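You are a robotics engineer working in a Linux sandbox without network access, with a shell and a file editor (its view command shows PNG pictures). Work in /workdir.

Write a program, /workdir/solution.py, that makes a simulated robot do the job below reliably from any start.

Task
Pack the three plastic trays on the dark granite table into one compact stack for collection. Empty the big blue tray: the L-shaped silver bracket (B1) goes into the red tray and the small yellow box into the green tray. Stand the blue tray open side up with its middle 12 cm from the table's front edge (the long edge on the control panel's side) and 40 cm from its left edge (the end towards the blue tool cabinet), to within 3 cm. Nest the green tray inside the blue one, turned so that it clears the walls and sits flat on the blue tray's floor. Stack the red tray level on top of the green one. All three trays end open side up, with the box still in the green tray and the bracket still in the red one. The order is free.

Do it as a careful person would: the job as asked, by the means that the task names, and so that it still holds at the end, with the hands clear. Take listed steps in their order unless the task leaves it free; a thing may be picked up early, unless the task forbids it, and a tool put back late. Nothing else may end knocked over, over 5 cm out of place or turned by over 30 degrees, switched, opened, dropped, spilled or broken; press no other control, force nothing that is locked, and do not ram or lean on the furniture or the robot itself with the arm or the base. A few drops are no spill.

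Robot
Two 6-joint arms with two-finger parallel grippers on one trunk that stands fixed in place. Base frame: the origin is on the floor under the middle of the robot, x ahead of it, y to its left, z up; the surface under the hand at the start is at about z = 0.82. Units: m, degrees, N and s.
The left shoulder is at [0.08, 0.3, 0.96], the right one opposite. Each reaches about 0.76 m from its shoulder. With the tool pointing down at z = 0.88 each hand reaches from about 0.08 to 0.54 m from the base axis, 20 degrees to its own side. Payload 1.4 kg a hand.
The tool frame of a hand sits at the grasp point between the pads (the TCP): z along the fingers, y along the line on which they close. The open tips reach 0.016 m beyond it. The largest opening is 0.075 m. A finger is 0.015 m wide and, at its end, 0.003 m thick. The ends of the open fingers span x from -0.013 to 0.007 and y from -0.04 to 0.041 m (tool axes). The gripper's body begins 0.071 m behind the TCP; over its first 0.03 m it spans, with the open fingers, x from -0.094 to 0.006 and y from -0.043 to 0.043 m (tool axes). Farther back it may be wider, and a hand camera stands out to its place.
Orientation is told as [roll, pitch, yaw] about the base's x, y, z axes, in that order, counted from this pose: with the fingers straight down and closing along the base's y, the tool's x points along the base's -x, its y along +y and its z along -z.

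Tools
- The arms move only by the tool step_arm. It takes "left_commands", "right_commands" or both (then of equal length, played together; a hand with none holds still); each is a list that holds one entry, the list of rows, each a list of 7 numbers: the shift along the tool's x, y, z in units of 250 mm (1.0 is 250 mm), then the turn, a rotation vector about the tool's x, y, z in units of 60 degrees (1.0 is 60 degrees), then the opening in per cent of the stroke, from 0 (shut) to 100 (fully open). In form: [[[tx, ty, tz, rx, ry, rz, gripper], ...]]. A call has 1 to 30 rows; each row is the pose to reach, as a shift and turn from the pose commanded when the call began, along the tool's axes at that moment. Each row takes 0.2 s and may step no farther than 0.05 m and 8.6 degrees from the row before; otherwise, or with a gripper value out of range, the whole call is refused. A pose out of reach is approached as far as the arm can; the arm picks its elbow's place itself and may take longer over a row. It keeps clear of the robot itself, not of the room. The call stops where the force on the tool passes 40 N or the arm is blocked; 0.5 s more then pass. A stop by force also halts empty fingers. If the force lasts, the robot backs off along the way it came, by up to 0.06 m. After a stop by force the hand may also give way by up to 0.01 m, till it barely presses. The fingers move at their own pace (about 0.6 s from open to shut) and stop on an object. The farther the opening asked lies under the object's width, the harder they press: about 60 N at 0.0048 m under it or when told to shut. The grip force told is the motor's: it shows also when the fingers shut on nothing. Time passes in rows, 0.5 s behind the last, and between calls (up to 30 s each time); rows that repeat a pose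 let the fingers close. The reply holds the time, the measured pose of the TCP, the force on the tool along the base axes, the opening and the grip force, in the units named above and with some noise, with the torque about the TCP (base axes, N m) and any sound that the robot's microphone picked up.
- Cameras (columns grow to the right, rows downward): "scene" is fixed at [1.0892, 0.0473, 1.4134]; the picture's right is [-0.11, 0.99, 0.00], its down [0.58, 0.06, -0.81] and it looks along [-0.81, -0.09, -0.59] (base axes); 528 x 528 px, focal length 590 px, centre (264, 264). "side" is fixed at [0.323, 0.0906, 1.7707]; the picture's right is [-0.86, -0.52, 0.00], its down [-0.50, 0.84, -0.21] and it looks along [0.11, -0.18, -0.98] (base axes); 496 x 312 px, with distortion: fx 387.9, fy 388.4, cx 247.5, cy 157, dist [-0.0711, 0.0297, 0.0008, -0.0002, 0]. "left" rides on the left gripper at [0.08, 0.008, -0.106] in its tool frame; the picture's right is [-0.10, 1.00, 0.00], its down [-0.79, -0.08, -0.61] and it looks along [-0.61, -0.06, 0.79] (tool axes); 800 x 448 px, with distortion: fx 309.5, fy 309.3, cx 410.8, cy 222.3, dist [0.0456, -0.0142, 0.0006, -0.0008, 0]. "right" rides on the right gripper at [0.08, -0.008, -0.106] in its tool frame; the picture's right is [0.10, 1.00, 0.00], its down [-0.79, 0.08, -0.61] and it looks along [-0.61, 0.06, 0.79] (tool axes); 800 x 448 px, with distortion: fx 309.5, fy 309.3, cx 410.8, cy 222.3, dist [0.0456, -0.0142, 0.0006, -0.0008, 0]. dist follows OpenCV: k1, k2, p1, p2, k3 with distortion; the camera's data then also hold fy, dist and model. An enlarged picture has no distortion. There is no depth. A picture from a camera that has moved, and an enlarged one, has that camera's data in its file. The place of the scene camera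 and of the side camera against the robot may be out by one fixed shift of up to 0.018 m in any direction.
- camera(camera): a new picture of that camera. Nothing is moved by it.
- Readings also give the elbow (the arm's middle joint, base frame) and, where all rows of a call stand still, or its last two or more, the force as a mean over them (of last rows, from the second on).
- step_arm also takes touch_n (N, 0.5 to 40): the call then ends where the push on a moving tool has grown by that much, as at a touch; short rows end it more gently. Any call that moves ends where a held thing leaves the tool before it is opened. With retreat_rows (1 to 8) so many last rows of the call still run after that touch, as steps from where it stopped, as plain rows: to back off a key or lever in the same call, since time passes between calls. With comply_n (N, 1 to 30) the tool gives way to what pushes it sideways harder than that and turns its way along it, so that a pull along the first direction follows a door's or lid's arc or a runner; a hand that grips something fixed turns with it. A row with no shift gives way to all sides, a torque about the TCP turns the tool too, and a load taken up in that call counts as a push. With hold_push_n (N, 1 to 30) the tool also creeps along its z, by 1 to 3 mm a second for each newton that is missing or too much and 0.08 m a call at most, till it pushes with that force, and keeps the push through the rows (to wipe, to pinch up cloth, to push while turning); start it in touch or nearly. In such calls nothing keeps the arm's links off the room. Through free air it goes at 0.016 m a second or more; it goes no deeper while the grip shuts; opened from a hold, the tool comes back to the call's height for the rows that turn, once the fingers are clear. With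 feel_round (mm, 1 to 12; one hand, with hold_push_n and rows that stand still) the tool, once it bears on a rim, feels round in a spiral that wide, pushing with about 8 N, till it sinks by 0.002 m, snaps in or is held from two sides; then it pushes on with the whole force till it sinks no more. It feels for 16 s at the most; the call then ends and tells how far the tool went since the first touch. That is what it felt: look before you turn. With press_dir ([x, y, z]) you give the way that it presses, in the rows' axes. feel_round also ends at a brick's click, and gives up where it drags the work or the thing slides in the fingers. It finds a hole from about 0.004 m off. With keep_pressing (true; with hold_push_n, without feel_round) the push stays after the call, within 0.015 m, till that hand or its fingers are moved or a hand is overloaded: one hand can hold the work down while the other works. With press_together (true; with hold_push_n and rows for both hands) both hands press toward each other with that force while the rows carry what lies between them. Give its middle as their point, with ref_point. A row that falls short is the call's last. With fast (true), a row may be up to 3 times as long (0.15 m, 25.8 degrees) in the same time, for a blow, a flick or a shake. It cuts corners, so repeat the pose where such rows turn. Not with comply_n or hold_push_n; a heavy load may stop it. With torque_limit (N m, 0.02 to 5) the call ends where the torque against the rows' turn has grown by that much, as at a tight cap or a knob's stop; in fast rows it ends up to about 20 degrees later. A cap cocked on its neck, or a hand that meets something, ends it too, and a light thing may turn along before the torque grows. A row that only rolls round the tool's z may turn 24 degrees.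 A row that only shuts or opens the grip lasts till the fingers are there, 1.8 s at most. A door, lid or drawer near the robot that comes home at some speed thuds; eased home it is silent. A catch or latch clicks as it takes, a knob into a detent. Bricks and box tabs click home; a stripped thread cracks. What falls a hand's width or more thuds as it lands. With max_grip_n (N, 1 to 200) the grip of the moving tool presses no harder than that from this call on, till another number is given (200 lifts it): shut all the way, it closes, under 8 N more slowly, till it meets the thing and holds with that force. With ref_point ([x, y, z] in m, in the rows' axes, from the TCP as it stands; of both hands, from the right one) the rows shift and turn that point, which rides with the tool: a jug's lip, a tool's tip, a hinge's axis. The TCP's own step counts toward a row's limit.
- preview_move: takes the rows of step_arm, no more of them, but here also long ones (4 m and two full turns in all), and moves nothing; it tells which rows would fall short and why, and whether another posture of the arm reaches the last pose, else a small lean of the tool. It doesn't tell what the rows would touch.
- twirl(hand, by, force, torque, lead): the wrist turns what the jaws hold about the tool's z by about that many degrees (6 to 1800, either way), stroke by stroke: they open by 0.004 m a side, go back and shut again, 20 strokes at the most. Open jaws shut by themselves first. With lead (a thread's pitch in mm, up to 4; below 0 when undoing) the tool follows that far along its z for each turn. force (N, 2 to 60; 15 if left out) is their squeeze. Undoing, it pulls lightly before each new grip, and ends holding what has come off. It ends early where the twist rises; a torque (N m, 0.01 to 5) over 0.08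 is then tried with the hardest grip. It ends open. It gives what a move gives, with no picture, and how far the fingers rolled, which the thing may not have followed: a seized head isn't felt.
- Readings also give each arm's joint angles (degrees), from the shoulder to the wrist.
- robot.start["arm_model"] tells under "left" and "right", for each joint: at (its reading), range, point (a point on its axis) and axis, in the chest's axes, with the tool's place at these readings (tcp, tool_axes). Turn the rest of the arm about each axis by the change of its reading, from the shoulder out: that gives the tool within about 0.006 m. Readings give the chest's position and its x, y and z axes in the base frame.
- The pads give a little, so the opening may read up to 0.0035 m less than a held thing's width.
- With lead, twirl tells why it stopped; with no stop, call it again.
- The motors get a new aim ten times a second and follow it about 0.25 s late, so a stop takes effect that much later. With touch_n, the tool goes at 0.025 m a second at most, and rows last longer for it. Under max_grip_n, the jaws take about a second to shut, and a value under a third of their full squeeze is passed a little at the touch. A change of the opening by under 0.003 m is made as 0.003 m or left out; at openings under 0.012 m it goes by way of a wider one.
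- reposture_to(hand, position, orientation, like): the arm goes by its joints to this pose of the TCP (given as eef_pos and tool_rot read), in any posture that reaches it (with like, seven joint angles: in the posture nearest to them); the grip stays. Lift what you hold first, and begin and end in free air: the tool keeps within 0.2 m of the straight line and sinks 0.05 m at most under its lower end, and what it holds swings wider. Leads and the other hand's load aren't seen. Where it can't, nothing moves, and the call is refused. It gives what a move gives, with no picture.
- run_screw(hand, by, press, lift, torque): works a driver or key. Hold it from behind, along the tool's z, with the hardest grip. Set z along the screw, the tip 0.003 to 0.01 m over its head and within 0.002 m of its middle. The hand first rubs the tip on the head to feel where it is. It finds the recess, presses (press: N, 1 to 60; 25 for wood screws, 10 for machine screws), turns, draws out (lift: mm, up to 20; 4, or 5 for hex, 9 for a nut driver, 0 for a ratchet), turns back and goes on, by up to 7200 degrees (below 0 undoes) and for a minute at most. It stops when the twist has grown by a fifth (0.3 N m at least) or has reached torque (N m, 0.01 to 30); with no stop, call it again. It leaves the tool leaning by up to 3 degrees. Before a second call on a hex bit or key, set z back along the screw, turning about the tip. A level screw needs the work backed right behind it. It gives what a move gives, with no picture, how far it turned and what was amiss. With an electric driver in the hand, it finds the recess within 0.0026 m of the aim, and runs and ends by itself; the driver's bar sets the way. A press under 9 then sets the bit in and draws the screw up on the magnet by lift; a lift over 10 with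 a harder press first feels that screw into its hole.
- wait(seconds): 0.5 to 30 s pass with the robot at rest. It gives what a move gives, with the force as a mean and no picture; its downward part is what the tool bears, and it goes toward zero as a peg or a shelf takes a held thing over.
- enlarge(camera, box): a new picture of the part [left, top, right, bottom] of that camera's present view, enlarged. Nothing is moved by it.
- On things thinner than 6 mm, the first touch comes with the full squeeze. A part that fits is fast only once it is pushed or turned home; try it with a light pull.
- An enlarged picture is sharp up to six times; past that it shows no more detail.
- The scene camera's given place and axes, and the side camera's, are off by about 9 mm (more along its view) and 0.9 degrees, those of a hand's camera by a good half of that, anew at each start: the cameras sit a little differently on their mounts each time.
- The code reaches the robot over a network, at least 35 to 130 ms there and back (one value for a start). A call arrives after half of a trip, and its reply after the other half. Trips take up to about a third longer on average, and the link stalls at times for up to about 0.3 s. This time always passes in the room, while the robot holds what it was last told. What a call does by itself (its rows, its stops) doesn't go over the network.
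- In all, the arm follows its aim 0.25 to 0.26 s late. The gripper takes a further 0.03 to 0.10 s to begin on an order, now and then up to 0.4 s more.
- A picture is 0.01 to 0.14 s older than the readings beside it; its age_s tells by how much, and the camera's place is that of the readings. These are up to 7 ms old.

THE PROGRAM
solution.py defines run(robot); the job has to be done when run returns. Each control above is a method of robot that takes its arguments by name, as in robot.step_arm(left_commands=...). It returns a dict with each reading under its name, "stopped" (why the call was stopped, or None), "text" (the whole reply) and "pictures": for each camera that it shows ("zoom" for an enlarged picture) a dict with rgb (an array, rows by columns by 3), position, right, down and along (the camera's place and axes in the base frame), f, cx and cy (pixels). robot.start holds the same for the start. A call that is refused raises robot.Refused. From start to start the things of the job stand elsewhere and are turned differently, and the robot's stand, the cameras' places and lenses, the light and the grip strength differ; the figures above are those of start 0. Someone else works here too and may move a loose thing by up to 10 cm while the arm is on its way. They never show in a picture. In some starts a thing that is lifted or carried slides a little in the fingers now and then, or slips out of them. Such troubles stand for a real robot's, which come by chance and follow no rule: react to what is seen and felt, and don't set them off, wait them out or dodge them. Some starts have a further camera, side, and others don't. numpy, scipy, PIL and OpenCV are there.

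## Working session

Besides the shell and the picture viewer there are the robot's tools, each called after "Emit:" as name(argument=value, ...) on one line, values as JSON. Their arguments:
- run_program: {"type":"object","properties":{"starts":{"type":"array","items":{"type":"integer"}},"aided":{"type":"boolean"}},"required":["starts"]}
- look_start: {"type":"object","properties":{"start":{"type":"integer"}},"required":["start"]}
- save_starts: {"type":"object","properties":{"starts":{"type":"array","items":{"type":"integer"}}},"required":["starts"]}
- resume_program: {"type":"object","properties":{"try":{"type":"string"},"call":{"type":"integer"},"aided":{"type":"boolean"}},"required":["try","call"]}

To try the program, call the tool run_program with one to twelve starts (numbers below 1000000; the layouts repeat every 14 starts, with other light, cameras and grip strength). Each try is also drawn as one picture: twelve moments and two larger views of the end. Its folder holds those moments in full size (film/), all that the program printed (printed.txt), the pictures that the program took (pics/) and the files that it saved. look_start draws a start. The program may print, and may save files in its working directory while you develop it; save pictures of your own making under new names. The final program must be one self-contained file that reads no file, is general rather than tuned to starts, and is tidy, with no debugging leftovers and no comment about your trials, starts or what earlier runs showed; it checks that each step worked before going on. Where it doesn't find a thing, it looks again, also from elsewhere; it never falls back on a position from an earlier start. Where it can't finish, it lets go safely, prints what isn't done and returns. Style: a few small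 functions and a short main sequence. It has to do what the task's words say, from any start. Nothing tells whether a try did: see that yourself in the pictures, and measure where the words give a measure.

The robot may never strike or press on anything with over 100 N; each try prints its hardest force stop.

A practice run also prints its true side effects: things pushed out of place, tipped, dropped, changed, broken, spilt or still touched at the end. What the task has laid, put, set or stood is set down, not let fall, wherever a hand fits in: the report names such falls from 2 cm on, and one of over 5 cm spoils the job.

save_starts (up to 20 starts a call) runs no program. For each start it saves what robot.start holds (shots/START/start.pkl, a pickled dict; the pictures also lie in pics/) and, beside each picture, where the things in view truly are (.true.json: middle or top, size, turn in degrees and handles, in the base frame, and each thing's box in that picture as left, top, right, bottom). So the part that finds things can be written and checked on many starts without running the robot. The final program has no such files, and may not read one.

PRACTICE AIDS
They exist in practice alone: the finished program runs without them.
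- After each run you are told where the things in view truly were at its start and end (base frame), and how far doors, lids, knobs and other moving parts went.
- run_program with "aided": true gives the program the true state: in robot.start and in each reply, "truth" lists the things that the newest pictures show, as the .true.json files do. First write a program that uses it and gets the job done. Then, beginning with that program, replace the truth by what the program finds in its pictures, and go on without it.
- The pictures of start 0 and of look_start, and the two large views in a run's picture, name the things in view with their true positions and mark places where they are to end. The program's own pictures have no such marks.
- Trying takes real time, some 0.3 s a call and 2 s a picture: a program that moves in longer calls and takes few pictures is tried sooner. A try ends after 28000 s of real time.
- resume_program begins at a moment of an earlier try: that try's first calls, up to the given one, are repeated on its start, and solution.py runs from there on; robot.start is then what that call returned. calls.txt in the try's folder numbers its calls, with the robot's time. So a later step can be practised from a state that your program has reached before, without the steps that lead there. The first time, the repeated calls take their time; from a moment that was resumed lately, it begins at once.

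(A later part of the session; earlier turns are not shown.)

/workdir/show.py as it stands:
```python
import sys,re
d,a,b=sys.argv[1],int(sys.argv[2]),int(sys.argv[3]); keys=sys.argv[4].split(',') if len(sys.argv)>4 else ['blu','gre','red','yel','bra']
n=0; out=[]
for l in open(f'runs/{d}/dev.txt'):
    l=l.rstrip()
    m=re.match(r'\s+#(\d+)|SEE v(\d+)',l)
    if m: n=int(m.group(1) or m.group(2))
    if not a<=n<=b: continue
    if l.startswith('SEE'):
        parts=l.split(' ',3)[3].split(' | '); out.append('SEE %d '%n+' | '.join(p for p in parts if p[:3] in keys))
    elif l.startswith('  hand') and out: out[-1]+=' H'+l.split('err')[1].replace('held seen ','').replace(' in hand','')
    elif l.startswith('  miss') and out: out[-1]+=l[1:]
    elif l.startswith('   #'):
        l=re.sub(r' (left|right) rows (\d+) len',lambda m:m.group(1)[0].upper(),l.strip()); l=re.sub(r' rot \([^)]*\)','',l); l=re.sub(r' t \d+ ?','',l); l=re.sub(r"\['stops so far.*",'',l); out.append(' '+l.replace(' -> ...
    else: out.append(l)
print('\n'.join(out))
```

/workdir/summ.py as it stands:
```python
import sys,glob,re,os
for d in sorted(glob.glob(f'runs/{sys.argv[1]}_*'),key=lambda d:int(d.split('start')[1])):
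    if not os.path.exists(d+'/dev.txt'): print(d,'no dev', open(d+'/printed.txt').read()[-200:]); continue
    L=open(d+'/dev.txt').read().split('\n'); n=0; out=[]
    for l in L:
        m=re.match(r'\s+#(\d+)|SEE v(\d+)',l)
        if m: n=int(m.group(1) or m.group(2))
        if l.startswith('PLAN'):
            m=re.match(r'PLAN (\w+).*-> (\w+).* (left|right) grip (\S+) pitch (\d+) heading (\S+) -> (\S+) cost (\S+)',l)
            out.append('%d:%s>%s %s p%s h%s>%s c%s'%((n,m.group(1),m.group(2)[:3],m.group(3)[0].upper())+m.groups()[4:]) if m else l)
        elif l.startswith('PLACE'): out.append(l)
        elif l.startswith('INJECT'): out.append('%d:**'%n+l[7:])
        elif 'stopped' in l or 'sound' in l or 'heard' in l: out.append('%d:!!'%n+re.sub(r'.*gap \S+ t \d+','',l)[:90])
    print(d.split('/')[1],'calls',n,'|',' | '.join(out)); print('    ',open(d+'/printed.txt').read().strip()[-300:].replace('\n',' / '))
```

```bash
cd /workdir && ls && python3 summ.py 035 | head -80
```

```text
bench.py
build.sh
cand_028.py
col.py
e1.py
e2.py
e3.py
ed.py
err.pkl
fing.pkl
fing.py
fing2.py
fing3.py
good_022.py
hull.pkl
hullset.py
jolt.py
kin.py
m.png
m_a.png
m_hand.png
m_scene.png
mc.py
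mc1.txt
mc2.txt
mont.py
p1.py
p2.py
p3.py
p4.py
pics
pm.py
replay.py
runs
set20.py
shots
show.py
solution.py
src
src_bak1
src_bak2
src_bak3
src_bak4
src_bak5
src_bak6
start0
summ.py
t1.py
t10.py
t11.py
t12.py
t13.py
t14.py
t15.py
t16.py
t17.py
t18.py
t19.py
t2.py
t20.py
t21.py
t22.py
t23.py
t24.py
t25.py
t26.py
t27.py
t28.py
t29.py
t3.py
t30.py
t31.py
t32.py
t33.py
t34.py
t35.py
t36.py
t37.py
t38.py
t39.py
t4.py
t40.py
t41.py
t42.py
t5.py
t6.py
t7.py
t8.py
t9.py
trouble.py
truth.py
x_back.py
x_cycle.py
x_draw.py
x_drop.py
035_start7 calls 187 | PLACE (462,-44,820) 89.8 (2,6) | 12:blue>Non R p15 h-0>-0 c10.3 | 34:bracket>Non R p15 h90>90 c12.5 | 34:bracket>red L p25 h-90>-0 c12.0 | 57:yellow>Non R p15 h-0>-0 c12.7 | 57:yellow>gre R p15 h-0>-11 c12.0 | 80:green>blu R p15 h-101>0 c10.8 | 110:**place 1 | 110:blue>Non R p15 h0>11 c9.7 | 132:red>gre L p15 h0>12 c9.8 | 161:**place 2 | 161:blue>Non R p15 h12>-0 c11.5
     The trays are stacked, with the box in the green one and the bracket in the red one.
035_start9 calls 360 | PLACE (462,0,820) 90.2 (2,0) | 12:blue>Non L p25 h-0>0 c11.2 | 36:bracket>Non L p25 h-88>-88 c13.3 | 36:bracket>red L p25 h-88>-22 c12.1 | 61:yellow>Non R p15 h-0>-0 c12.4 | 61:yellow>gre R p15 h-0>14 c11.3 | 82:green>blu R p15 h-76>0 c10.8 | 111:**place 1 | 111:blue>Non R p15 h0>12 c9.7 | 146:red>gre L p25 h-66>-76 c11.5 | 177:**place 2 | 177:blue>Non R p15 h14>0 c9.9 | 199:green>blu R p15 h5>5 c11.8 | 300:!!  ['heard: thud, thud, thud'] | 306:green>blu R p15 h4>5 c20.6 | 314:red>gre R p15 h7>4 c9.4
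     Stopped: the red tray was not found. Not in place: red tray.
035_start12 calls 187 | PLACE (512,-49,820) 90.0 (2,1) | 12:blue>Non R p15 h0>-0 c10.9 | 35:bracket>Non R p45 h90>90 c16.0 | 35:bracket>red L p45 h0>-18 c19.7 | 59:yellow>Non R p25 h1>1 c14.5 | 59:yellow>gre R p25 h1>-1 c13.7 | 82:green>blu R p15 h-91>0 c11.1 | 114:**place 1 | 114:blue>Non R p15 h0>11 c10.2 | 136:red>gre L p45 h-18>11 c14.2 | 165:**place 2 | 165:blue>Non R p15 h11>-0 c13.7
     The trays are stacked, with the box in the green one and the bracket in the red one.
```

```bash
cd /workdir && cat src/e_job.py
```

```text
# ---------------------------------------------------------------- choosing a way to move a thing

# grip is the tool's pose in the thing's frame, and spot the thing's new pose in its base's frame.
Way = collections.namedtuple("Way", "cost thing hand grip width opening base spot")
Step = collections.namedtuple("Step", "thing base spots")


def goal_of(way):
    return way.spot if way.base is None else way.base.pose @ way.spot


def grip_on(thing, x, y, yaw, pitch):
    """The tool's pose in the thing's frame, with the pads round (x, y) and the tips clear of the floor."""
    tool = tool_pose([0, 0, 0], yaw, pitch)
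    tips = max(thing.size[2] - 0.02, 0.011) if thing.is_tray else 0.003
    tool[:3, 3] = *([x, y] - transform(tool, PAD)[:2]), tips - transform(tool, FINGER_INNER)[:, 2].min()
    return tool


def awkwardness(hand, tool):
    """Grows as the tool turns away from the arm's own direction and as the arm stretches."""
    yaw, distance = hand.arm.bearing(tool)
    return 2 * (1 - np.cos(heading(tool) - yaw)) + 10 * distance


def clearance(points, things):
    """The least distance from the points to the things, each taken as solid from its top down."""
    least = 0.01
    for thing in things:
        solid = transform(thing.pose, thing.solid)
        low = points[points[:, 2] < solid[:, 2].max() + least]
        least = np.hypot(cdist(low[:, :2], solid[:, :2]), np.maximum(low[:, 2:] - solid[:, 2], 0)).min(initial=least)
    return least


def others(world, thing):
    return [other for other in world.known if other is not thing and not other.rides_on(thing)]


def passing_height(world, thing, goal):
    """How high the thing's underside has to be to get from where it is to the goal."""
    poses = [level_pose(place, yaw) for place in np.linspace(thing.pose[:3, 3], goal[:3, 3], 8)
             for yaw in np.arange(0, 180, 180 if thing is world.blue else 30) * DEG + yaw_of(goal)]
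    tops = [other.top for other in others(world, thing) if any(overlap(thing, pose, other, 0.004) for pose in poses)]
    return max(tops + [goal[2, 3]]) + thing.headroom


def all_ways(world, thing, base, spots):
    for hand, hold, flip, pitch, spot in itertools.product(
            world.hands, thing.holds, (0, np.pi), np.array([-5, 5, 15, 25, 35, 45]) * DEG, spots):
        x, y, yaw, width, cost = hold
        grip = grip_on(thing, x, y, yaw + flip, pitch)
        way = Way(0, thing, hand, grip, width, min(width + (0.024 if thing.is_tray else 0.013), STROKE), base, spot)
        start, end = thing.pose @ grip, goal_of(way) @ grip
        beyond = max(start[0, 3] - thing.pose[0, 3] - 0.02, 0)
        cost += awkwardness(hand, start) + awkwardness(hand, end) + abs(pitch - 12 * DEG) / (12 * DEG) + 100 * beyond
        misses = sum(missed.hand is hand and apart(missed.grip, grip) < 0.02 for missed in thing.missed)
        yield way._replace(cost=cost + 3 * (misses // 2))


def best_way(world, thing, base, spots):
    """The easiest way that is in reach and leaves room for the fingers at both ends; None if there is none."""
    best, lifts = None, (thing.headroom + 0.037, 0)
    for way in sorted(all_ways(world, thing, base, spots), key=lambda way: way.cost):
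        if best and way.cost >= best.cost:
            break
        start, end = thing.pose @ way.grip, goal_of(way) @ way.grip
        middle = between(start, end, 0.5, np.linalg.inv(way.grip)[:3, 3])
        if all(way.hand.reaches(raised(tool, lift), 0.008) for lift in lifts for tool in (start, end, middle)):
            wide, swept = (way.hand.parts(way.opening, least) for least in (way.opening, way.width))
            room = min(clearance(transform(start, wide), world.known),
                       *(clearance(transform(tool, swept), others(world, thing)) for tool in (start, end)))
            cost = way.cost + (max(0.008 - room, 0) / 0.0025) ** 2
            if room > 0.001 and not (best and cost >= best.cost):
                best = way._replace(cost=cost)
    return best


# ---------------------------------------------------------------- taking, carrying and letting go

def grips(way):
    """Whether the shut fingers stand as far apart as the thing is thick."""
    return 0.4 * way.width < way.hand.gap < way.width + 0.007


def take(world, way):
    """Closes in on the thing, looking at each stage, and pinches it. Says whether it is held."""
    hand, thing, planned = way.hand, way.thing, way.thing.pose
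    hand.opening = way.opening
    rim = max(other.top for other in world.known if overlap(thing, thing.pose, other, 0.03))
    hover = rim + 0.028 - (thing.pose @ way.grip)[2, 3]
    for back, lift, within in ((0.04, hover + 0.04, 0.03), (0, hover, 0.005), (0, 0, 0.004)):
        for _ in range(3):
            if not hand.move(backed(raised(thing.pose @ way.grip, lift), back), 0.02 if back else 0.01):
                return False
            seen = world.look(hand)
            may_be_hidden = any(tray.is_tray and (tray.rides_on(thing) or not thing.is_tray) for tray in seen)
            if not (thing in seen or may_be_hidden) or off_by(thing.pose, planned) > 0.02:
                return False
            miss = local(backed(raised(thing.pose @ way.grip, lift), back), hand.pose[:3, 3])
            if np.all(np.abs(miss) < within * np.array([1.3, 0.8, 2 if lift else 1])):
                break
    hand.grip(0, 200 if thing.is_tray else 30)
    if grips(way):
        hand.held, hand.in_hand = thing, np.linalg.inv(hand.pose) @ thing.pose
    return hand.held is thing


def check(world, way):
    """Looks at how the thing sits in the fingers now, and at whether its base is still where it was."""
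    hand, thing = way.hand, way.thing
    world.shift(thing, hand.pose @ hand.in_hand)
    if not grips(way):
        raise Slipped
    arrived = way.base is not None and apart(thing.pose, way.base.pose) < 0.05
    seen = world.look(hand, thing.pose if arrived and thing.is_tray else None)
    if arrived and way.base not in seen:
        world.scan(world.scene_view(), [way.base])


def lower(hand, tool, deepest=0.02):
    """Lets the hand down past this pose till it stalls, so that what it holds bears lightly on something."""
    for depth in np.arange(0.007, deepest, 0.005):
        if not hand.move(raised(tool, -depth), 0.007) or hand.pose[2, 3] > tool[2, 3] - depth + 0.005:
            break


def carry(world, way):
    """Lifts the held thing just clear, brings it over its goal in stages and sets it down. Says whether it is there.

    The scene camera tells distance poorly. A tray that has touched down shows by how much, and the aim allows for it.
    """
    hand, thing = way.hand, way.thing
    stacking, bias = thing.is_tray and way.base is not None, np.eye(4)
    within = 0.004 if stacking else 0.008
    for _ in range(14):
        goal = bias @ goal_of(way)
        height, lowered = passing_height(world, thing, goal), False
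        tool = with_height(goal, height) @ np.linalg.inv(hand.in_hand)
        if not hand.reaches(tool):
            return False
        if thing.pose[2, 3] < height - 0.007:
            hand.settle(raised(hand.pose, height - thing.pose[2, 3]), 0.005)
        elif off_by(thing.pose, goal) > within:
            hand.move(between(hand.pose, tool, 1 / (apart(thing.pose, goal) // 0.16 + 1), hand.in_hand[:3, 3]), 0.015)
        else:
            lower(hand, goal @ np.linalg.inv(hand.in_hand))
            lowered = True
        check(world, way)
        high, sight = thing.pose[2, 3] - goal_of(way)[2, 3], thing.pose[:3, 3] - world.scene_pose[:3, 3]
        if lowered and high < 0.012:
            bias = pose_at(stacking * sight * high / sight[2])
            if off_by(thing.pose, bias @ goal_of(way)) < within + 0.003:
                return True
    return False


def set_down(world, hand):
    """Lowers the held thing on to whatever is under it."""
    pose = hand.pose @ hand.in_hand
    goal = level_pose([*pose[:2, 3], world.support(hand.held, pose)[1]], yaw_of(pose))
    lower(hand, goal @ np.linalg.inv(hand.in_hand))
    world.shift(hand.held, hand.pose @ hand.in_hand)


def let_go(world, way):
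    """Opens the fingers, looks at how the thing lies and takes the hand away."""
    hand, thing = way.hand, way.thing
    if hand.held:
        world.seat(thing)
        hand.held, thing.flat = None, False
    if hand.opening < way.opening:
        hand.grip(way.opening)
    rise_clear(world, hand)
    hand.move(backed(raised(hand.pose, 0.03), 0.04))
    thing.lost = thing not in world.look(hand, thing.pose)
    park(world, hand)


def move_thing(world, way):
    """One attempt to bring the thing to its goal; it goes back where it was if it can't get there."""
    thing = way.thing
    try:
        if take(world, way):
            origin = thing.pose if thing.base is None else np.linalg.inv(thing.base.pose) @ thing.pose
            way_back = way._replace(base=thing.base, spot=origin)
            thing.base, thing.flat = None, False
            if not carry(world, way) and not carry(world, way_back):
                set_down(world, way.hand)
        else:
            thing.missed.append(way)
    except Slipped:
        print(f"The {thing.name} slipped out of the fingers.")
    let_go(world, way)
    if not thing.is_tray and (thing.lost or not thing.flat):
        salvage(world, way)


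# ---------------------------------------------------------------- an item that has fallen badly

def lies_flat(world, views, item):
    """Whether three pictures agree on where the item lies."""
    return any(world.locate(view, item, 0.13) and sum(world.locate(each, item, 0) for each in views) > 2 and item.flat
               for view in views[1:3])


def come_down(world, hand, tools):
    """Brings the hand from above to the first of these poses that is well in reach. Says whether it got there."""
    tool = next((tool for tool in tools if all(hand.reaches(raised(tool, lift), 0.015) for lift in (0.05, 0))), None)
    return tool is not None and hand.move(raised(tool, 0.05)) and world.look(hand) and hand.settle(tool, 0.003, 0.008)


def pinch_top(world, hand, points):
    """Pinches the points where they are narrowest, as low as the trays allow. Says whether it holds."""
    swept = hand.parts(STROKE, 0.005)
    tools = [tool_pose([*points.mean(0)[:2], TABLE_Z + z], yaw * DEG, pitch * DEG)
             for z in (0.036, 0.048, 0.055, 0.062) for yaw in range(-120, 121, 10) for pitch in (10, 25, 40)]
    tools.sort(key=lambda tool: 2000 * local(tool, points)[:, 1].std() + awkwardness(hand, tool)
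               + 10 * tool[2, 2] + 100 * tool[2, 3])
    if not come_down(world, hand, (tool for tool in tools if clearance(transform(tool, swept), world.trays) > 0.003)):
        return False
    hand.grip(0, 30)
    return hand.gap > 0.008


def lay_in(way):
    """Lets the pinched item down in its tray, leaning so that it comes to lie flat."""
    hand, above = way.hand, raised(way.hand.pose, 0.065)
    end = with_height(goal_of(way) @ way.grip @ pose_at(0, turn([30 * DEG, 0, 0])), above[2, 3])
    if hand.settle(above, 0.005) and hand.settle(end, 0.005):
        way.thing.pose = goal_of(way)
    lower(hand, raised(hand.pose, -0.045), 0.055)
    hand.grip(min(hand.gap + 0.016, STROKE))


def draw_off(world, hand, points):
    """Lays the shut fingertips on the points and draws them away from the nearest walls."""
    walls = np.vstack([transform(tray.pose, tray.solid) for tray in world.trays])
    top = pose_at([*np.median(points, 0)[:2], points[:, 2].max() + 0.02])
    away = max(np.arange(0, 360, 20) * DEG, key=lambda yaw: cdist([shifted(top, yaw, 0.025)[:3, 3]], walls).min())
    tools = [shifted(tool_pose(top[:3, 3], hand.arm.bearing(top)[0], pitch * DEG), away, 0.005)
             for pitch in (10, 25, 40)]
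    hand.opening = 0
    if come_down(world, hand, tools):
        lower(hand, hand.pose, top[2, 3] - TABLE_Z - 0.02)
        hand.move(raised(shifted(hand.pose, away, 0.03), -0.008), 0.005)
    park(world, hand)


def salvage(world, way):
    """Deals with an item that stands on its edge, lies on a rim or leans against a wall."""
    hand, item = way.hand, way.thing
    for attempt in range(6):
        world.scan(world.scene_view(), world.trays)
        views = look_round(world, item.pose)
        points = upstanding(views, item)
        if points is None or lies_flat(world, views, item):
            return
        item.pose, item.lost = level_pose([*points.mean(0)[:2], TABLE_Z]), True
        over_rims = points[points[:, 2] > TABLE_Z + 0.037]
        if attempt % 2 or len(over_rims) < 60:
            draw_off(world, hand, points)
        elif pinch_top(world, hand, over_rims):
            lay_in(way)
        park(world, hand)


# ---------------------------------------------------------------- the job

def turns(z, yaws):
    return [level_pose([0, 0, z], yaw * DEG) for yaw in yaws]


def goals_of(step):
    return step.spots if step.base is None else [step.base.pose @ spot for spot in step.spots]


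def is_done(step, within):
    thing = step.thing
    return thing.base is step.base and thing.flat and min(off_by(thing.pose, goal) for goal in goals_of(step)) < within


def steps_left(world):
    """The steps that are not done, a stray item's first. Red lies crosswise, so that it bridges green's rim."""
    blue, green, red = world.things[:3]
    steps = [(Step(blue, None, [world.place @ spot for spot in turns(0, (0, 180))]), 0.017),
             (Step(world.bracket, red, turns(FLOOR, range(0, 360, 45))), np.inf),
             (Step(world.box, green, turns(FLOOR, range(0, 360, 45))), np.inf),
             (Step(green, blue, turns(FLOOR, (0, 180))), 0.02),
             (Step(red, green, turns(green.size[2], (90, 270))), 0.008)]
    return sorted((step for step, within in steps if not is_done(step, within)),
                  key=lambda step: step.thing.is_tray or (step.thing.flat and step.thing.base is not None))


def aside(world, thing):
    """The step that puts a small tray on a free part of the table near the stack, or another thing in the blue tray."""
    if not thing.is_tray:
        return Step(thing, world.blue, turns(FLOOR, range(0, 360, 45)))
    spots = [world.place @ pose_at([side * distance, 0, 0]) @ spot
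             for side in (1, -1) for distance in (0.19, 0.23, 0.27) for spot in turns(0, range(0, 360, 90))]
    return Step(thing, None, [spot for spot in spots if off_by(spot, thing.pose) > 0.025
                              and not any(overlap(thing, spot, other, 0.015) for other in others(world, thing))])


def plan(world, step):
    """The way to do the step, or else to clear its goal or to bring what it needs within one hand's reach."""
    thing, base, goal = step.thing, step.base, goals_of(step)[0]
    small = world.green, world.red
    blockers = [tray for tray in others(world, thing) if tray in small and overlap(thing, goal, tray, 0.006)
                and not (base and (base is tray or base.rides_on(tray)))]
    nearer = [base] * (base in small and base.base is None) + [thing] * (thing is not world.blue)
    for option in [aside(world, tray) for tray in blockers] or [step] + [aside(world, each) for each in nearer]:
        way = best_way(world, *option)
        if way:
            return way
    raise Unfinished(f"no hand can bring the {thing.name} to its place")


def pack(world):
    for _ in range(ATTEMPTS):
        overview(world)
        steps = steps_left(world)
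        if not steps:
            return
        thing = steps[0].thing
        if thing.is_tray or best_way(world, thing, None, [thing.pose]):
            move_thing(world, plan(world, steps[0]))
        else:
            draw_off(world, world.nearer_hand(thing.pose), transform(thing.pose, thing.solid))
    raise Unfinished("too many attempts")


def give_up(world, reason):
    """Tells what isn't done, sets down what is held and takes the hands away."""
    undone = [step.thing for step in steps_left(world)] if world.place is not None else world.things
    print(f"Stopped: {reason}. Not in place: {', '.join(thing.name for thing in undone)}.")
    for hand in world.hands:
        with contextlib.suppress(Unfinished, world.robot.Refused):
            if hand.held:
                set_down(world, hand)
                hand.grip(min(hand.gap + 0.02, STROKE))
                hand.held = None
            park(world, hand)


def run(robot):
    world = World(robot)
    try:
        survey(world)
        pack(world)
        print("The trays are stacked, with the box in the green one and the bracket in the red one.")
    except (Unfinished, robot.Refused) as reason:
        give_up(world, reason)
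```

```bash
cd /workdir && python3 show.py 035_start9 175 310 | cut -c1-220 | head -150; ls runs/035_start9 runs/035_start9/film
```

```text
 #175L 402 g100(360,377,1033) F (-3,-2,-3) 75.0 miss (-2,-1,-2)
SEE 176 blu* (484,-54,0) -76 t0 e(0,-3,0)-0 T0 | gre (485,-49,4) 104 t0 e(-1,-3,0)-0 T0 | red* (487,-51,39) 14 t0 e(-1,-5,0)0 T0 | yel (488,-49,8) -77 t0 e(-0,-4,0)-0 T0 | bra* (500,-52,43) -31 t0 e(1,-6,0)0 T0
SEE 177 blu* (484,-55,0) -76 t0 e(-0,-4,0)-0 T0 | gre (485,-50,4) 104 t0 e(-1,-4,0)-0 T0 | red* (488,-51,39) 14 t0 e(0,-5,0)0 T0 | yel (487,-50,8) -77 t0 e(-1,-5,0)-0 T0 | bra* (501,-52,43) -33 t0 e(2,-6,0)-2 T0
INJECT place 2
PLAN blue tray -> None right grip (94,-4,28) pitch 15 heading 14 -> 0 cost 9.9 0.1s
 #178R 249 g36(452,-151,972) F (-5,-2,-2) 26.9 miss (1,-0,3)
SEE 179 blu* (484,-55,0) -76 t0 e(-0,-4,0)-0 T0 | gre* (486,-50,4) 103 t0 e(-0,-4,0)-1 T0 | red* (487,-51,39) 14 t0 e(-1,-5,0)0 T0 | yel (488,-50,8) -77 t0 e(0,-5,0)-0 T0 | bra* (497,-52,43) -31 t0 e(-2,-6,0)0 T0 H (2,-8
 #180R 65 g36(500,-139,931) F (-1,0,0) 26.9 miss (1,-1,1)
SEE 181 blu (484,-55,0) -76 t0 e(-0,-4,0)-0 T0 | gre* (486,-50,4) 103 t0 e(-0,-4,0)-1 T0 | red* (487,-51,39) 15 t0 e(-1,-5,0)1 T0 | yel (489,-50,8) -77 t0 e(1,-5,0)-0 T0 | bra* (497,-52,43) -30 t0 e(-2,-6,0)1 T0 H (-0,-7
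 #182R 79 g36(504,-140,856) F (-1,1,2) 26.9 miss (2,0,1)
SEE 183 blu* (484,-55,0) -76 t0 e(-0,-4,0)-0 T0 | gre* (486,-50,4) 103 t0 e(0,-4,0)-1 T0 | red* (487,-50,39) 14 t0 e(-1,-4,0)0 T0 | yel (489,-50,8) -77 t0 e(1,-5,0)-0 T0 | bra* (497,-53,43) -31 t0 e(-2,-7,0)0 T0 H (-0,-7
 #184R 0 g0(504,-139,856) F (1,0,3) 2.5
 #185R 31 g0(500,-143,866) F (-2,0,-4) 2.5 miss (-4,-3,-7)
 #186R 12 g0(503,-141,870) F (0,-1,-5) 2.5 miss (-1,-1,-4)
SEE 187 blu! (485,-60,19) -79 t5 e(2,-5,12)-2 T4 | gre* (488,-55,24) 101 t5 e(3,-6,13)-2 T4 | red* (491,-56,58) 12 t5 e(4,-9,13)-2 T4 | yel (491,-55,27) -80 t5 e(3,-6,12)-2 T4 | bra (501,-60,62) -33 t5 e(1,-13,12)-1 T4 H
 #188R 63 g0(459,-177,874) F (5,2,-2) 2.5 miss (-0,3,-1)
SEE 189 blu! (464,-98,24) -92 t5 e(6,-12,14)-4 T5 | gre (468,-94,29) 88 t5 e(7,-14,15)-4 T5 | red* (470,-96,63) -1 t5 e(10,-18,15)-4 T5 | yel (471,-95,32) -93 t5 e(8,-15,14)-4 T5 | bra (479,-102,67) -46 t5 e(6,-21,13)-3 
 #190R 33 g0(465,-172,862) F (-0,-2,4) 3.1 miss (5,4,12)
SEE 191 blu*! (469,-94,9) -90 t6 e(8,-12,3)-5 T4 | gre* (473,-89,14) 90 t7 e(9,-12,4)-5 T4 | red* (473,-92,49) 1 t7 e(11,-15,4)-4 T4 | yel (475,-90,18) -91 t7 e(9,-13,4)-5 T4 | bra (482,-97,53) -44 t7 e(8,-17,2)-4 T4 H (
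 #192R 0 g36(466,-174,860) F (-2,-2,2) 27.2
 #193R 110 g36(466,-175,956) F (-0,-1,-2) 27.2 miss (1,-0,-3)
 #194R 50 g36(426,-174,986) F (1,0,0) 27.2 miss (0,0,0)
SEE 196 blu*! (470,-91,12) -90 t8 e(7,-9,12)-5 T0 | gre*! (473,-88,15) 90 t7 e(9,-11,11)-5 T0 | red*! (471,-90,49) 1 t7 e(8,-13,11)-5 T0 | yel (476,-88,18) -91 t7 e(10,-11,10)-5 T0 | bra* (482,-93,53) -44 t0 e(8,-12,11)-
 #197R 191 g100(360,-348,1037) F (-2,2,-5) 75.0 miss (-0,-0,2)
SEE 198 blu* (462,-87,0) -85 t0 e(-0,-3,0)-0 T0 | gre! (465,-83,2) 95 t2 e(1,-4,-1)-0 T0 | red* (462,-83,37) 6 t0 e(-1,-4,-1)-0 T0 | yel (467,-83,6) -86 t2 e(2,-5,-2)-0 T0 | bra* (475,-87,41) -39 t0 e(1,-6,-1)1 T0
SEE 199 blu* (462,-88,0) -85 t0 e(0,-4,0)-0 T0 | gre! (465,-83,2) 95 t2 e(2,-4,-1)-0 T0 | red* (463,-83,37) 6 t0 e(-0,-4,-1)-0 T0 | yel (468,-84,6) -86 t2 e(2,-5,-2)0 T0 | bra* (475,-86,41) -41 t0 e(1,-5,-1)-1 T0
PLAN green tray -> blue tray right grip (-61,21,32) pitch 15 heading 5 -> 5 cost 11.8 0.4s
 #200R 241 g36(411,-127,964) F (-4,-3,-2) 27.4 miss (-1,-1,-1)
SEE 201 blu* (462,-88,0) -85 t0 e(0,-4,0)-0 T0 | gre* (465,-83,4) 94 t0 e(1,-4,0)-1 T0 | red* (463,-83,39) 6 t0 e(0,-4,0)-0 T0 | yel (467,-83,8) -86 t0 e(1,-5,0)-0 T0 | bra* (472,-85,43) -39 t0 e(-2,-4,0)1 T0 H (0,-9,-6)
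 #202R 57 g36(452,-137,926) F (1,0,1) 27.4 miss (3,-0,1)
SEE 203 blu* (462,-87,0) -85 t0 e(0,-3,0)-0 T0 | gre* (465,-83,4) 94 t0 e(1,-4,0)-1 T0 | red* (463,-84,39) 6 t0 e(-0,-5,0)-0 T0 | yel (468,-83,8) -86 t0 e(2,-5,0)-0 T0 | bra* (473,-85,43) -39 t0 e(-1,-4,0)1 T0 H (-0,-6,-
 #204R 65 g36(452,-139,882) F (3,2,11) 27.2 miss (3,-0,20)
SEE 205 blu* (462,-87,0) -85 t0 e(0,-3,0)-0 T0 | gre* (465,-83,4) 94 t0 e(1,-4,0)-1 T0 | red* (463,-83,39) 6 t0 e(-0,-4,0)-0 T0 | yel (468,-83,8) -86 t0 e(2,-5,0)-0 T0 | bra* (472,-86,43) -41 t0 e(-3,-5,0)-1 T0 H (-0,-6,
 #206R 23 g36(452,-137,880) F (-1,-1,19) 27.2 miss (3,2,20)
SEE 207 blu* (462,-88,0) -85 t0 e(-0,-4,0)-0 T0 | gre* (465,-83,4) 94 t0 e(0,-4,0)-1 T0 | red* (463,-83,39) 6 t0 e(-1,-4,0)-0 T0 | yel (468,-83,8) -86 t0 e(1,-5,0)-0 T0 | bra* (473,-86,43) -41 t0 e(-3,-6,0)-1 T0 H (0,-8,
 #208R 22 g36(454,-136,878) F (-6,-3,26) 26.9 miss (5,1,20)
SEE 209 blu* (461,-88,0) -85 t0 e(-2,-4,0)-0 T0 | gre* (465,-83,4) 94 t0 e(-1,-5,0)-1 T0 | red* (464,-83,39) 6 t0 e(-2,-5,0)-0 T0 | yel (468,-83,8) -86 t0 e(-0,-6,0)-0 T0 | bra* (473,-86,43) -41 t0 e(-4,-7,0)-1 T0 H (-1,
 #210R 0 g0(457,-128,879) F (-6,-3,25) 2.5
 #211R 53 g0(458,-128,884) F (-6,-2,3) 2.5 miss (1,1,-36)
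 #212R 36 g0(444,-138,895) F (-3,-1,-2) 2.5 miss (-13,-9,-25)
 #213R 32 g0(457,-129,914) F (3,0,-3) 2.5 miss (-1,-1,-6)
SEE 215 blu* (463,-87,0) -85 t0 e(-0,-3,0)-0 T0 | gre*! (472,-84,13) 91 t10 e(-0,-7,10)-4 T0 | red* (457,-82,56) 5 t11 e(-16,-1,-13)-0 T1 | yel (474,-85,18) -90 t10 e(3,-7,10)-4 T0 | bra (465,-84,61) -43 t11 e(-17,-2,-10
 #216R 31 g0(455,-130,944) F (-1,0,-4) 2.5 miss (-2,-1,-2)
SEE 218 blu* (463,-87,0) -85 t0 e(0,-3,0)-0 T0 | gre*! (470,-82,26) 94 t7 e(-2,-4,23)-1 T0 | red* (442,-81,81) 9 t13 e(-30,-0,-17)4 T1 | yel (472,-82,31) -86 t7 e(1,-4,22)-0 T0 | bra (451,-83,87) -39 t13 e(-30,-1,-15)1 T
 #219R 18 g0(455,-130,963) F (-1,-0,-3) 2.5 miss (1,-1,1)
SEE 221 blu* (463,-87,0) -85 t0 e(0,-3,0)-0 T0 | gre*! (471,-83,35) 95 t5 e(1,-5,31)-0 T0 | red (447,-82,91) 9 t10 e(-25,-2,-27)4 T1 | yel (474,-83,39) -86 t5 e(3,-6,31)0 T0 | bra (456,-84,96) -38 t10 e(-26,-3,-25)2 T1 H
 #222R 6 g0(456,-130,978) F (-2,-2,-3) 2.5 miss (1,0,4)
SEE 224 blu* (463,-87,0) -85 t0 e(0,-3,0)-0 T0 | gre*! (472,-82,41) 95 t2 e(3,-5,37)0 T0 | red (450,-82,98) 9 t8 e(-22,-3,-35)4 T1 | yel (475,-82,45) -86 t2 e(5,-5,37)0 T0 | bra (459,-84,103) -38 t8 e(-23,-4,-34)2 T1 H (
 #225R 11 g0(452,-137,979) F (-1,1,-1) 2.5 miss (1,-2,-3)
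SEE 227 blu* (463,-87,0) -85 t0 e(0,-3,0)-0 T0 | gre*! (470,-82,34) 95 t1 e(1,-6,30)-0 T0 | red* (443,-86,100) 9 t6 e(-24,0,-35)4 T3 | yel (472,-83,38) -86 t1 e(3,-6,30)0 T0 | bra (452,-88,105) -38 t6 e(-24,-1,-33)3 T3 H
 #228R 6 g0(451,-138,990) F (-6,-2,-3) 2.5 miss (-1,-1,-1)
SEE 230 blu* (463,-87,0) -85 t0 e(0,-3,0)-0 T0 | gre*! (470,-82,35) 95 t2 e(1,-5,32)-0 T0 | red* (438,-87,109) 9 t6 e(-26,0,-37)4 T3 | yel (473,-83,39) -86 t2 e(3,-6,31)0 T0 | bra (448,-89,114) -38 t6 e(-27,-1,-35)3 T3 H
 #231R 10 g0(451,-138,1000) F (-6,-1,-4) 2.5 miss (0,0,1)
SEE 233 blu* (463,-87,0) -85 t0 e(0,-3,0)-0 T0 | gre*! (471,-82,38) 95 t3 e(2,-5,35)-0 T0 | red* (436,-87,118) 9 t6 e(-30,-0,-37)4 T3 | yel (473,-82,42) -86 t3 e(4,-5,34)0 T0 | bra (445,-89,124) -38 t6 e(-30,-2,-36)3 T3 
 #234R 19 g0(437,-141,1006) F (6,2,1) 2.5 miss (-1,2,0)
SEE 236 blu* (463,-87,0) -85 t0 e(0,-3,0)-0 T0 | gre*! (469,-81,35) 95 t2 e(0,-5,31)-0 T0 | red* (420,-88,123) 9 t9 e(-32,4,-39)5 T2 | yel (472,-81,39) -86 t2 e(2,-5,31)0 T0 | bra (430,-90,128) -39 t9 e(-33,2,-37)2 T2 H 
 #237R 4 g0(436,-141,1016) F (-4,-2,-4) 2.5 miss (0,-0,-0)
SEE 239 blu* (463,-87,0) -85 t0 e(0,-3,0)-0 T0 | gre*! (470,-82,35) 95 t1 e(1,-5,32)-0 T0 | red (421,-86,123) 9 t10 e(-33,6,-50)5 T1 | yel (473,-82,39) -86 t1 e(3,-5,31)-0 T0 | bra (430,-88,129) -38 t10 e(-33,4,-48)3 T1 
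 #240R 10 g0(436,-142,1025) F (-4,-3,-4) 2.5 miss (0,-0,-1)
SEE 242 blu* (463,-87,0) -85 t0 e(0,-3,0)-0 T0 | gre*! (470,-83,37) 94 t1 e(2,-6,33)-1 T0 | red (422,-87,125) 9 t10 e(-32,5,-56)5 T1 | yel (473,-83,40) -86 t1 e(3,-6,32)-0 T0 | bra (431,-89,130) -39 t10 e(-32,4,-54)2 T1 
 #243R 8 g0(437,-142,1034) F (-5,-2,-4) 2.5 miss (1,-1,0)
SEE 245 blu* (463,-87,0) -85 t0 e(0,-3,0)-0 T0 | gre*! (473,-87,40) 93 t0 e(4,-10,37)-2 T0 | red (423,-91,127) 7 t10 e(-31,1,-62)3 T1 | yel (476,-87,44) -87 t0 e(6,-11,36)-1 T0 | bra (432,-93,133) -40 t10 e(-32,-1,-60)1 
 #246R 16 g0(430,-143,1039) F (6,1,0) 2.5 miss (1,-1,0)
SEE 248 blu* (463,-87,0) -85 t0 e(0,-3,0)-0 T0 | gre*! (470,-82,35) 95 t2 e(1,-5,32)-0 T0 | red (421,-88,124) 9 t9 e(-23,5,-70)3 T1 | yel (472,-82,39) -86 t2 e(3,-5,31)0 T0 | bra (430,-90,129) -38 t9 e(-24,3,-69)1 T1 H (
 #249R 5 g0(430,-143,1050) F (-4,-2,-4) 2.5 miss (1,-1,2)
SEE 251 blu* (463,-87,0) -85 t0 e(0,-3,0)-0 T0 | gre*! (471,-83,40) 94 t3 e(2,-7,36)-1 T0 | red (423,-91,128) 8 t8 e(-21,1,-78)2 T1 | yel (474,-84,43) -86 t3 e(4,-7,35)-0 T0 | bra (432,-93,133) -39 t8 e(-22,0,-76)0 T1 H 
 #252R 19 g0(417,-138,1057) F (6,2,2) 2.5 miss (1,2,-0)
SEE 254 blu* (463,-87,0) -85 t0 e(0,-3,0)-0 T0 | gre*! (470,-82,37) 95 t2 e(2,-5,34)-0 T0 | red (422,-88,126) 9 t9 e(-10,1,-84)3 T2 | yel (473,-82,41) -86 t2 e(3,-5,33)-0 T0 | bra (431,-90,131) -39 t9 e(-11,-1,-84)0 T2 H
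 #255R 2 g0(415,-139,1063) F (-4,-2,-5) 2.5 miss (-2,-1,-2)
SEE 257 blu* (463,-87,0) -85 t0 e(0,-3,0)-0 T0 | gre*! (470,-86,31) 90 t5 e(2,-10,28)-5 T0 | red (424,-92,121) 3 t7 e(-5,-3,-96)-3 T2 | yel (473,-86,35) -91 t5 e(3,-10,27)-5 T0 | bra (433,-95,126) -43 t7 e(-6,-5,-95)-4 T
 #258R 14 g0(416,-139,1076) F (-2,-2,-2) 2.5 miss (2,-0,-0)
SEE 260 blu* (463,-87,0) -85 t0 e(0,-3,0)-0 T0 | gre*! (475,-93,41) 91 t4 e(6,-17,38)-4 T0 | red (428,-99,130) 5 t7 e(-3,-11,-100)-1 T2 | yel (477,-94,45) -89 t4 e(8,-17,37)-3 T0 | bra (437,-102,136) -42 t7 e(-4,-13,-99)
 #261R 26 g0(401,-120,1081) F (4,1,0) 2.5 miss (-1,-0,1)
SEE 263 blu* (463,-87,0) -85 t0 e(0,-3,0)-0 T0 | gre*! (471,-80,41) 95 t3 e(3,-2,37)0 T0 | red (424,-81,130) 10 t10 e(11,-9,-102)-0 T6 | yel (474,-80,45) -85 t3 e(4,-2,37)1 T0 | bra (433,-83,135) -37 t10 e(9,-11,-101)-1 
 #264R 17 g0(387,-133,1081) F (4,3,3) 2.5 miss (-1,-2,-0)
SEE 266 blu* (463,-87,0) -85 t0 e(0,-3,0)-0 T0 | gre*! (470,-83,36) 94 t0 e(2,-6,33)-1 T0 | red (421,-87,123) 8 t10 e(22,-5,-110)-1 T7 | yel (473,-84,40) -87 t0 e(3,-7,32)-1 T0 | bra (430,-89,129) -39 t10 e(20,-6,-109)-3
 #267R 4 g0(388,-132,1088) F (-4,-2,-5) 2.5 miss (1,1,-2)
SEE 269 blu* (463,-87,0) -85 t0 e(0,-3,0)-0 T0 | gre*! (470,-82,36) 95 t1 e(1,-5,33)-0 T0 | red (420,-86,124) 9 t11 e(20,-4,-118)-0 T7 | yel (473,-83,40) -86 t1 e(3,-5,32)0 T0 | bra (429,-87,129) -38 t11 e(19,-6,-117)-2 
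 #270R 9 g0(388,-132,1097) F (-4,-2,-4) 2.5 miss (0,-1,-0)
SEE 272 blu* (463,-87,0) -85 t0 e(0,-3,0)-0 T0 | gre*! (473,-86,42) 95 t1 e(4,-9,38)-0 T0 | red (422,-90,128) 9 t11 e(21,-9,-120)0 T5 | yel (476,-86,46) -86 t1 e(6,-9,38)0 T0 | bra (431,-92,134) -38 t11 e(20,-11,-119)-2 
 #273R 8 g0(384,-130,1100) F (-5,-4,-5) 2.5 miss (-0,-0,0)
SEE 275 blu* (463,-87,0) -85 t0 e(0,-3,0)-0 T0 | gre*! (471,-81,38) 95 t2 e(2,-4,34)-0 T0 | red (424,-84,127) 9 t9 e(28,-4,-125)-0 T5 | yel (473,-81,42) -86 t2 e(4,-4,34)0 T0 | bra (433,-86,133) -38 t9 e(26,-5,-125)-2 T5
 #276R 7 g0(383,-128,1108) F (-3,-3,-5) 2.5 miss (-0,1,0)
SEE 278 blu* (463,-87,0) -85 t0 e(0,-3,0)-0 T0 | gre*! (471,-81,40) 95 t4 e(3,-4,36)0 T0 | red (426,-83,130) 9 t8 e(30,-4,-130)0 T5 | yel (474,-82,44) -86 t4 e(4,-4,36)0 T0 | bra (435,-85,135) -38 t8 e(29,-5,-129)-2 T5 H
 #279R 22 g0(364,-137,1107) F (4,2,2) 2.5 miss (-0,-1,1)
SEE 281 blu* (463,-87,0) -85 t0 e(0,-3,0)-0 T0 | gre*! (471,-82,41) 95 t2 e(3,-5,37)-0 T0 | red (424,-86,130) 9 t9 e(47,1,-130)0 T8 | yel (474,-82,44) -86 t2 e(4,-5,36)0 T0 | bra (433,-88,135) -38 t9 e(45,-0,-131)-1 T8 H
 #282R 13 g0(350,-139,1106) F (3,1,2) 2.5 miss (-0,-1,-1)
SEE 284 blu* (463,-87,0) -85 t0 e(0,-3,0)-0 T0 | gre*! (471,-84,35) 93 t1 e(2,-7,32)-2 T0 | red (421,-88,123) 7 t10 e(56,2,-137)-1 T10 | yel (473,-84,39) -87 t1 e(3,-7,31)-1 T0 | bra (430,-90,128) -40 t10 e(54,-1,-137)-3
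 #285R 6 g0(352,-138,1113) F (-2,-2,-5) 2.5 miss (2,1,-3)
SEE 287 blu* (463,-87,0) -85 t0 e(0,-3,0)-0 T0 | gre*! (476,-91,31) 94 t1 e(7,-14,27)-1 T0 | red (426,-96,118) 8 t10 e(59,-7,-149)-0 T10 | yel (479,-91,35) -87 t1 e(9,-14,27)-1 T0 | bra (435,-98,124) -39 t10 e(57,-10,-14
 #288R 14 g0(351,-139,1127) F (-1,-1,-2) 2.5 miss (-0,-1,0)
SEE 290 blu* (463,-87,0) -85 t0 e(0,-3,0)-0 T0 | gre! (476,-91,45) 94 t1 e(7,-14,41)-1 T0 | red (425,-96,132) 8 t10 e(59,-7,-149)-0 T10 | yel (478,-91,49) -87 t1 e(8,-14,41)-1 T0 | bra (434,-98,137) -40 t10 e(58,-9,-149)
 #291R 14 g0(342,-126,1128) F (-1,-2,-4) 2.5 miss (-1,1,-0)
SEE 293 blu* (463,-87,0) -85 t0 e(0,-3,0)-0 T0 | gre*! (471,-81,39) 95 t3 e(3,-3,36)0 T0 | red (424,-83,129) 9 t9 e(68,-5,-152)-1 T10 | yel (474,-81,43) -86 t3 e(4,-4,35)0 T0 | bra (434,-85,134) -38 t9 e(67,-7,-152)-2 T1
 #294R 20 g0(327,-136,1130) F (2,2,3) 2.5 miss (-0,-1,3)
SEE 296 blu* (463,-87,0) -85 t0 e(0,-3,0)-0 T0 | gre*! (471,-82,41) 95 t3 e(3,-5,38)0 T0 | red (425,-86,131) 9 t9 e(85,2,-153)0 T12 | yel (474,-82,45) -85 t3 e(5,-5,37)1 T0 | bra (434,-87,136) -38 t9 e(82,-1,-153)-1 T12 
 #297R 53 g0(316,-139,1077) F (3,2,1) 2.5 miss (0,1,-1)
 #298R 5 g0(316,-141,1073) F (2,2,0) 2.5 miss (1,-1,0)
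 #299R 6 g0(315,-140,1068) F (2,-0,0) 2.5 miss (-1,-0,-0)
 #300R 0 g36(316,-139,1069) F (1,1,0) 27.4 ['heard: thud, thud, thud']
 #301R 52 g36(278,-146,1102) F (1,-1,-3) 27.4 miss (2,-0,3)
SEE 303 blu* (463,-87,0) -85 t0 e(0,-3,0)-0 T0 | gre*! (469,-79,0) 94 t4 e(-1,-2,-3)-1 T0 | red (412,-83,83) 8 t15 e(818,647,903)16 T180 | yel (471,-80,4) -87 t4 e(1,-3,-4)-1 T0 | bra (421,-85,90) -40 t15 e(510,624,910)-
 #304R 246 g100(357,-364,1035) F (-3,1,-3) 75.0 miss (1,3,0)
SEE 305 blu* (463,-87,0) -85 t0 e(0,-3,0)-0 T0 | gre! (469,-80,0) 94 t4 e(-1,-2,-3)-1 T0 | red (412,-83,83) 8 t15 e(818,647,903)16 T180 | yel (471,-80,4) -87 t4 e(1,-3,-4)-1 T0 | bra (421,-85,90) -40 t15 e(510,624,910)-5
SEE 306 blu* (463,-87,0) -85 t0 e(0,-3,0)-0 T0 | gre! (469,-79,0) 94 t4 e(-1,-2,-3)-1 T0 | red (412,-83,83) 8 t15 e(818,647,903)16 T180 | yel (472,-80,4) -87 t4 e(1,-3,-4)-1 T0 | bra (421,-85,90) -40 t15 e(510,624,910)-5
PLAN green tray -> blue tray right grip (-61,-25,32) pitch 15 heading 4 -> 5 cost 20.6 3.5s
 #307R 248 g36(452,-138,1030) F (-5,-3,-4) 27.2 miss (1,-1,1)
SEE 308 blu (463,-87,0) -85 t0 e(0,-3,0)-0 T0 | gre! (469,-79,0) 94 t4 e(-1,-2,-3)-1 T0 | red (412,-83,83) 8 t15 e(818,647,903)16 T180 | yel (472,-80,4) -87 t4 e(1,-3,-4)-1 T0 | bra (421,-85,90) -40 t15 e(510,624,910)-53
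 #309R 56 g36(413,-140,1060) F (6,3,4) 27.2 miss (1,0,-0)
runs/035_start9:
calls.txt
dev.txt
film
film.png
pics
printed.txt
snaps.pkl
solution.py
v006_0.jpg
v007_1.jpg
v009_2.jpg
v011_3.jpg
v012_4.jpg
v014_5.jpg
v016_6.jpg
v018_7.jpg
v022_8.jpg
v024_9.jpg
v026_10.jpg
v028_11.jpg
v033_12.jpg
v035_13.jpg
v036_14.jpg
v038_15.jpg
v040_16.jpg
v042_17.jpg
v044_18.jpg
v047_19.jpg
v049_20.jpg
v051_21.jpg
v053_22.jpg
v058_23.jpg
v060_24.jpg
v061_25.jpg
v063_26.jpg
v065_27.jpg
v067_28.jpg
v070_29.jpg
v072_30.jpg
v074_31.jpg
v079_32.jpg
v081_33.jpg
v082_34.jpg
v084_35.jpg
v086_36.jpg
v088_37.jpg
v092_38.jpg
v094_39.jpg
v097_40.jpg
v100_41.jpg
v103_42.jpg
v108_43.jpg
v110_44.jpg
v111_45.jpg
v113_46.jpg
v115_47.jpg
v117_48.jpg
v121_49.jpg
v123_50.jpg
v125_51.jpg
v127_52.jpg
v129_53.jpg
v131_54.jpg
v133_55.jpg
v137_56.jpg
v143_57.jpg
v145_58.jpg
v146_59.jpg
v148_60.jpg
v150_61.jpg
v152_62.jpg
v156_63.jpg
v158_64.jpg
v160_65.jpg
v163_66.jpg
v166_67.jpg
v169_68.jpg
v174_69.jpg
v176_70.jpg
v177_71.jpg
v179_72.jpg
v181_73.jpg
v183_74.jpg
v187_75.jpg
v189_76.jpg
v191_77.jpg
v196_78.jpg
v198_79.jpg
v199_80.jpg
v201_81.jpg
v203_82.jpg
v205_83.jpg
v207_84.jpg
v209_85.jpg
v215_86.jpg
v218_87.jpg
v221_88.jpg
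v224_89.jpg
v227_90.jpg
v230_91.jpg
v233_92.jpg
v236_93.jpg
v239_94.jpg
v242_95.jpg
v245_96.jpg
v248_97.jpg
v251_98.jpg
v254_99.jpg
v257_100.jpg
v260_101.jpg
v263_102.jpg
v266_103.jpg
v269_104.jpg
v272_105.jpg
v275_106.jpg
v278_107.jpg
v281_108.jpg
v284_109.jpg
v287_110.jpg
v290_111.jpg
v293_112.jpg
v296_113.jpg
v303_114.jpg
v305_115.jpg
v306_116.jpg
v308_117.jpg
v311_118.jpg
v313_119.jpg
v314_120.jpg
v316_121.jpg
v319_122.jpg
v321_123.jpg
v322_124.jpg
v323_125.jpg
v325_126.jpg
v327_127.jpg
v329_128.jpg
v332_129.jpg
v332_130.jpg
v332_131.jpg
v332_132.jpg
v334_133.jpg
v336_134.jpg
v338_135.jpg
v341_136.jpg
v341_137.jpg
v341_138.jpg
v341_139.jpg
v343_140.jpg
v345_141.jpg
v347_142.jpg
v351_143.jpg
v351_144.jpg
v351_145.jpg
v351_146.jpg
v353_147.jpg
v355_148.jpg
v357_149.jpg
v360_150.jpg
v360_151.jpg
v360_152.jpg
v360_153.jpg

runs/035_start9/film:
00_0s.png
01_36s.png
02_62s.png
03_84s.png
04_105s.png
05_129s.png
06_166s.png
07_205s.png
08_255s.png
09_298s.png
10_370s.png
11_445s.png
```

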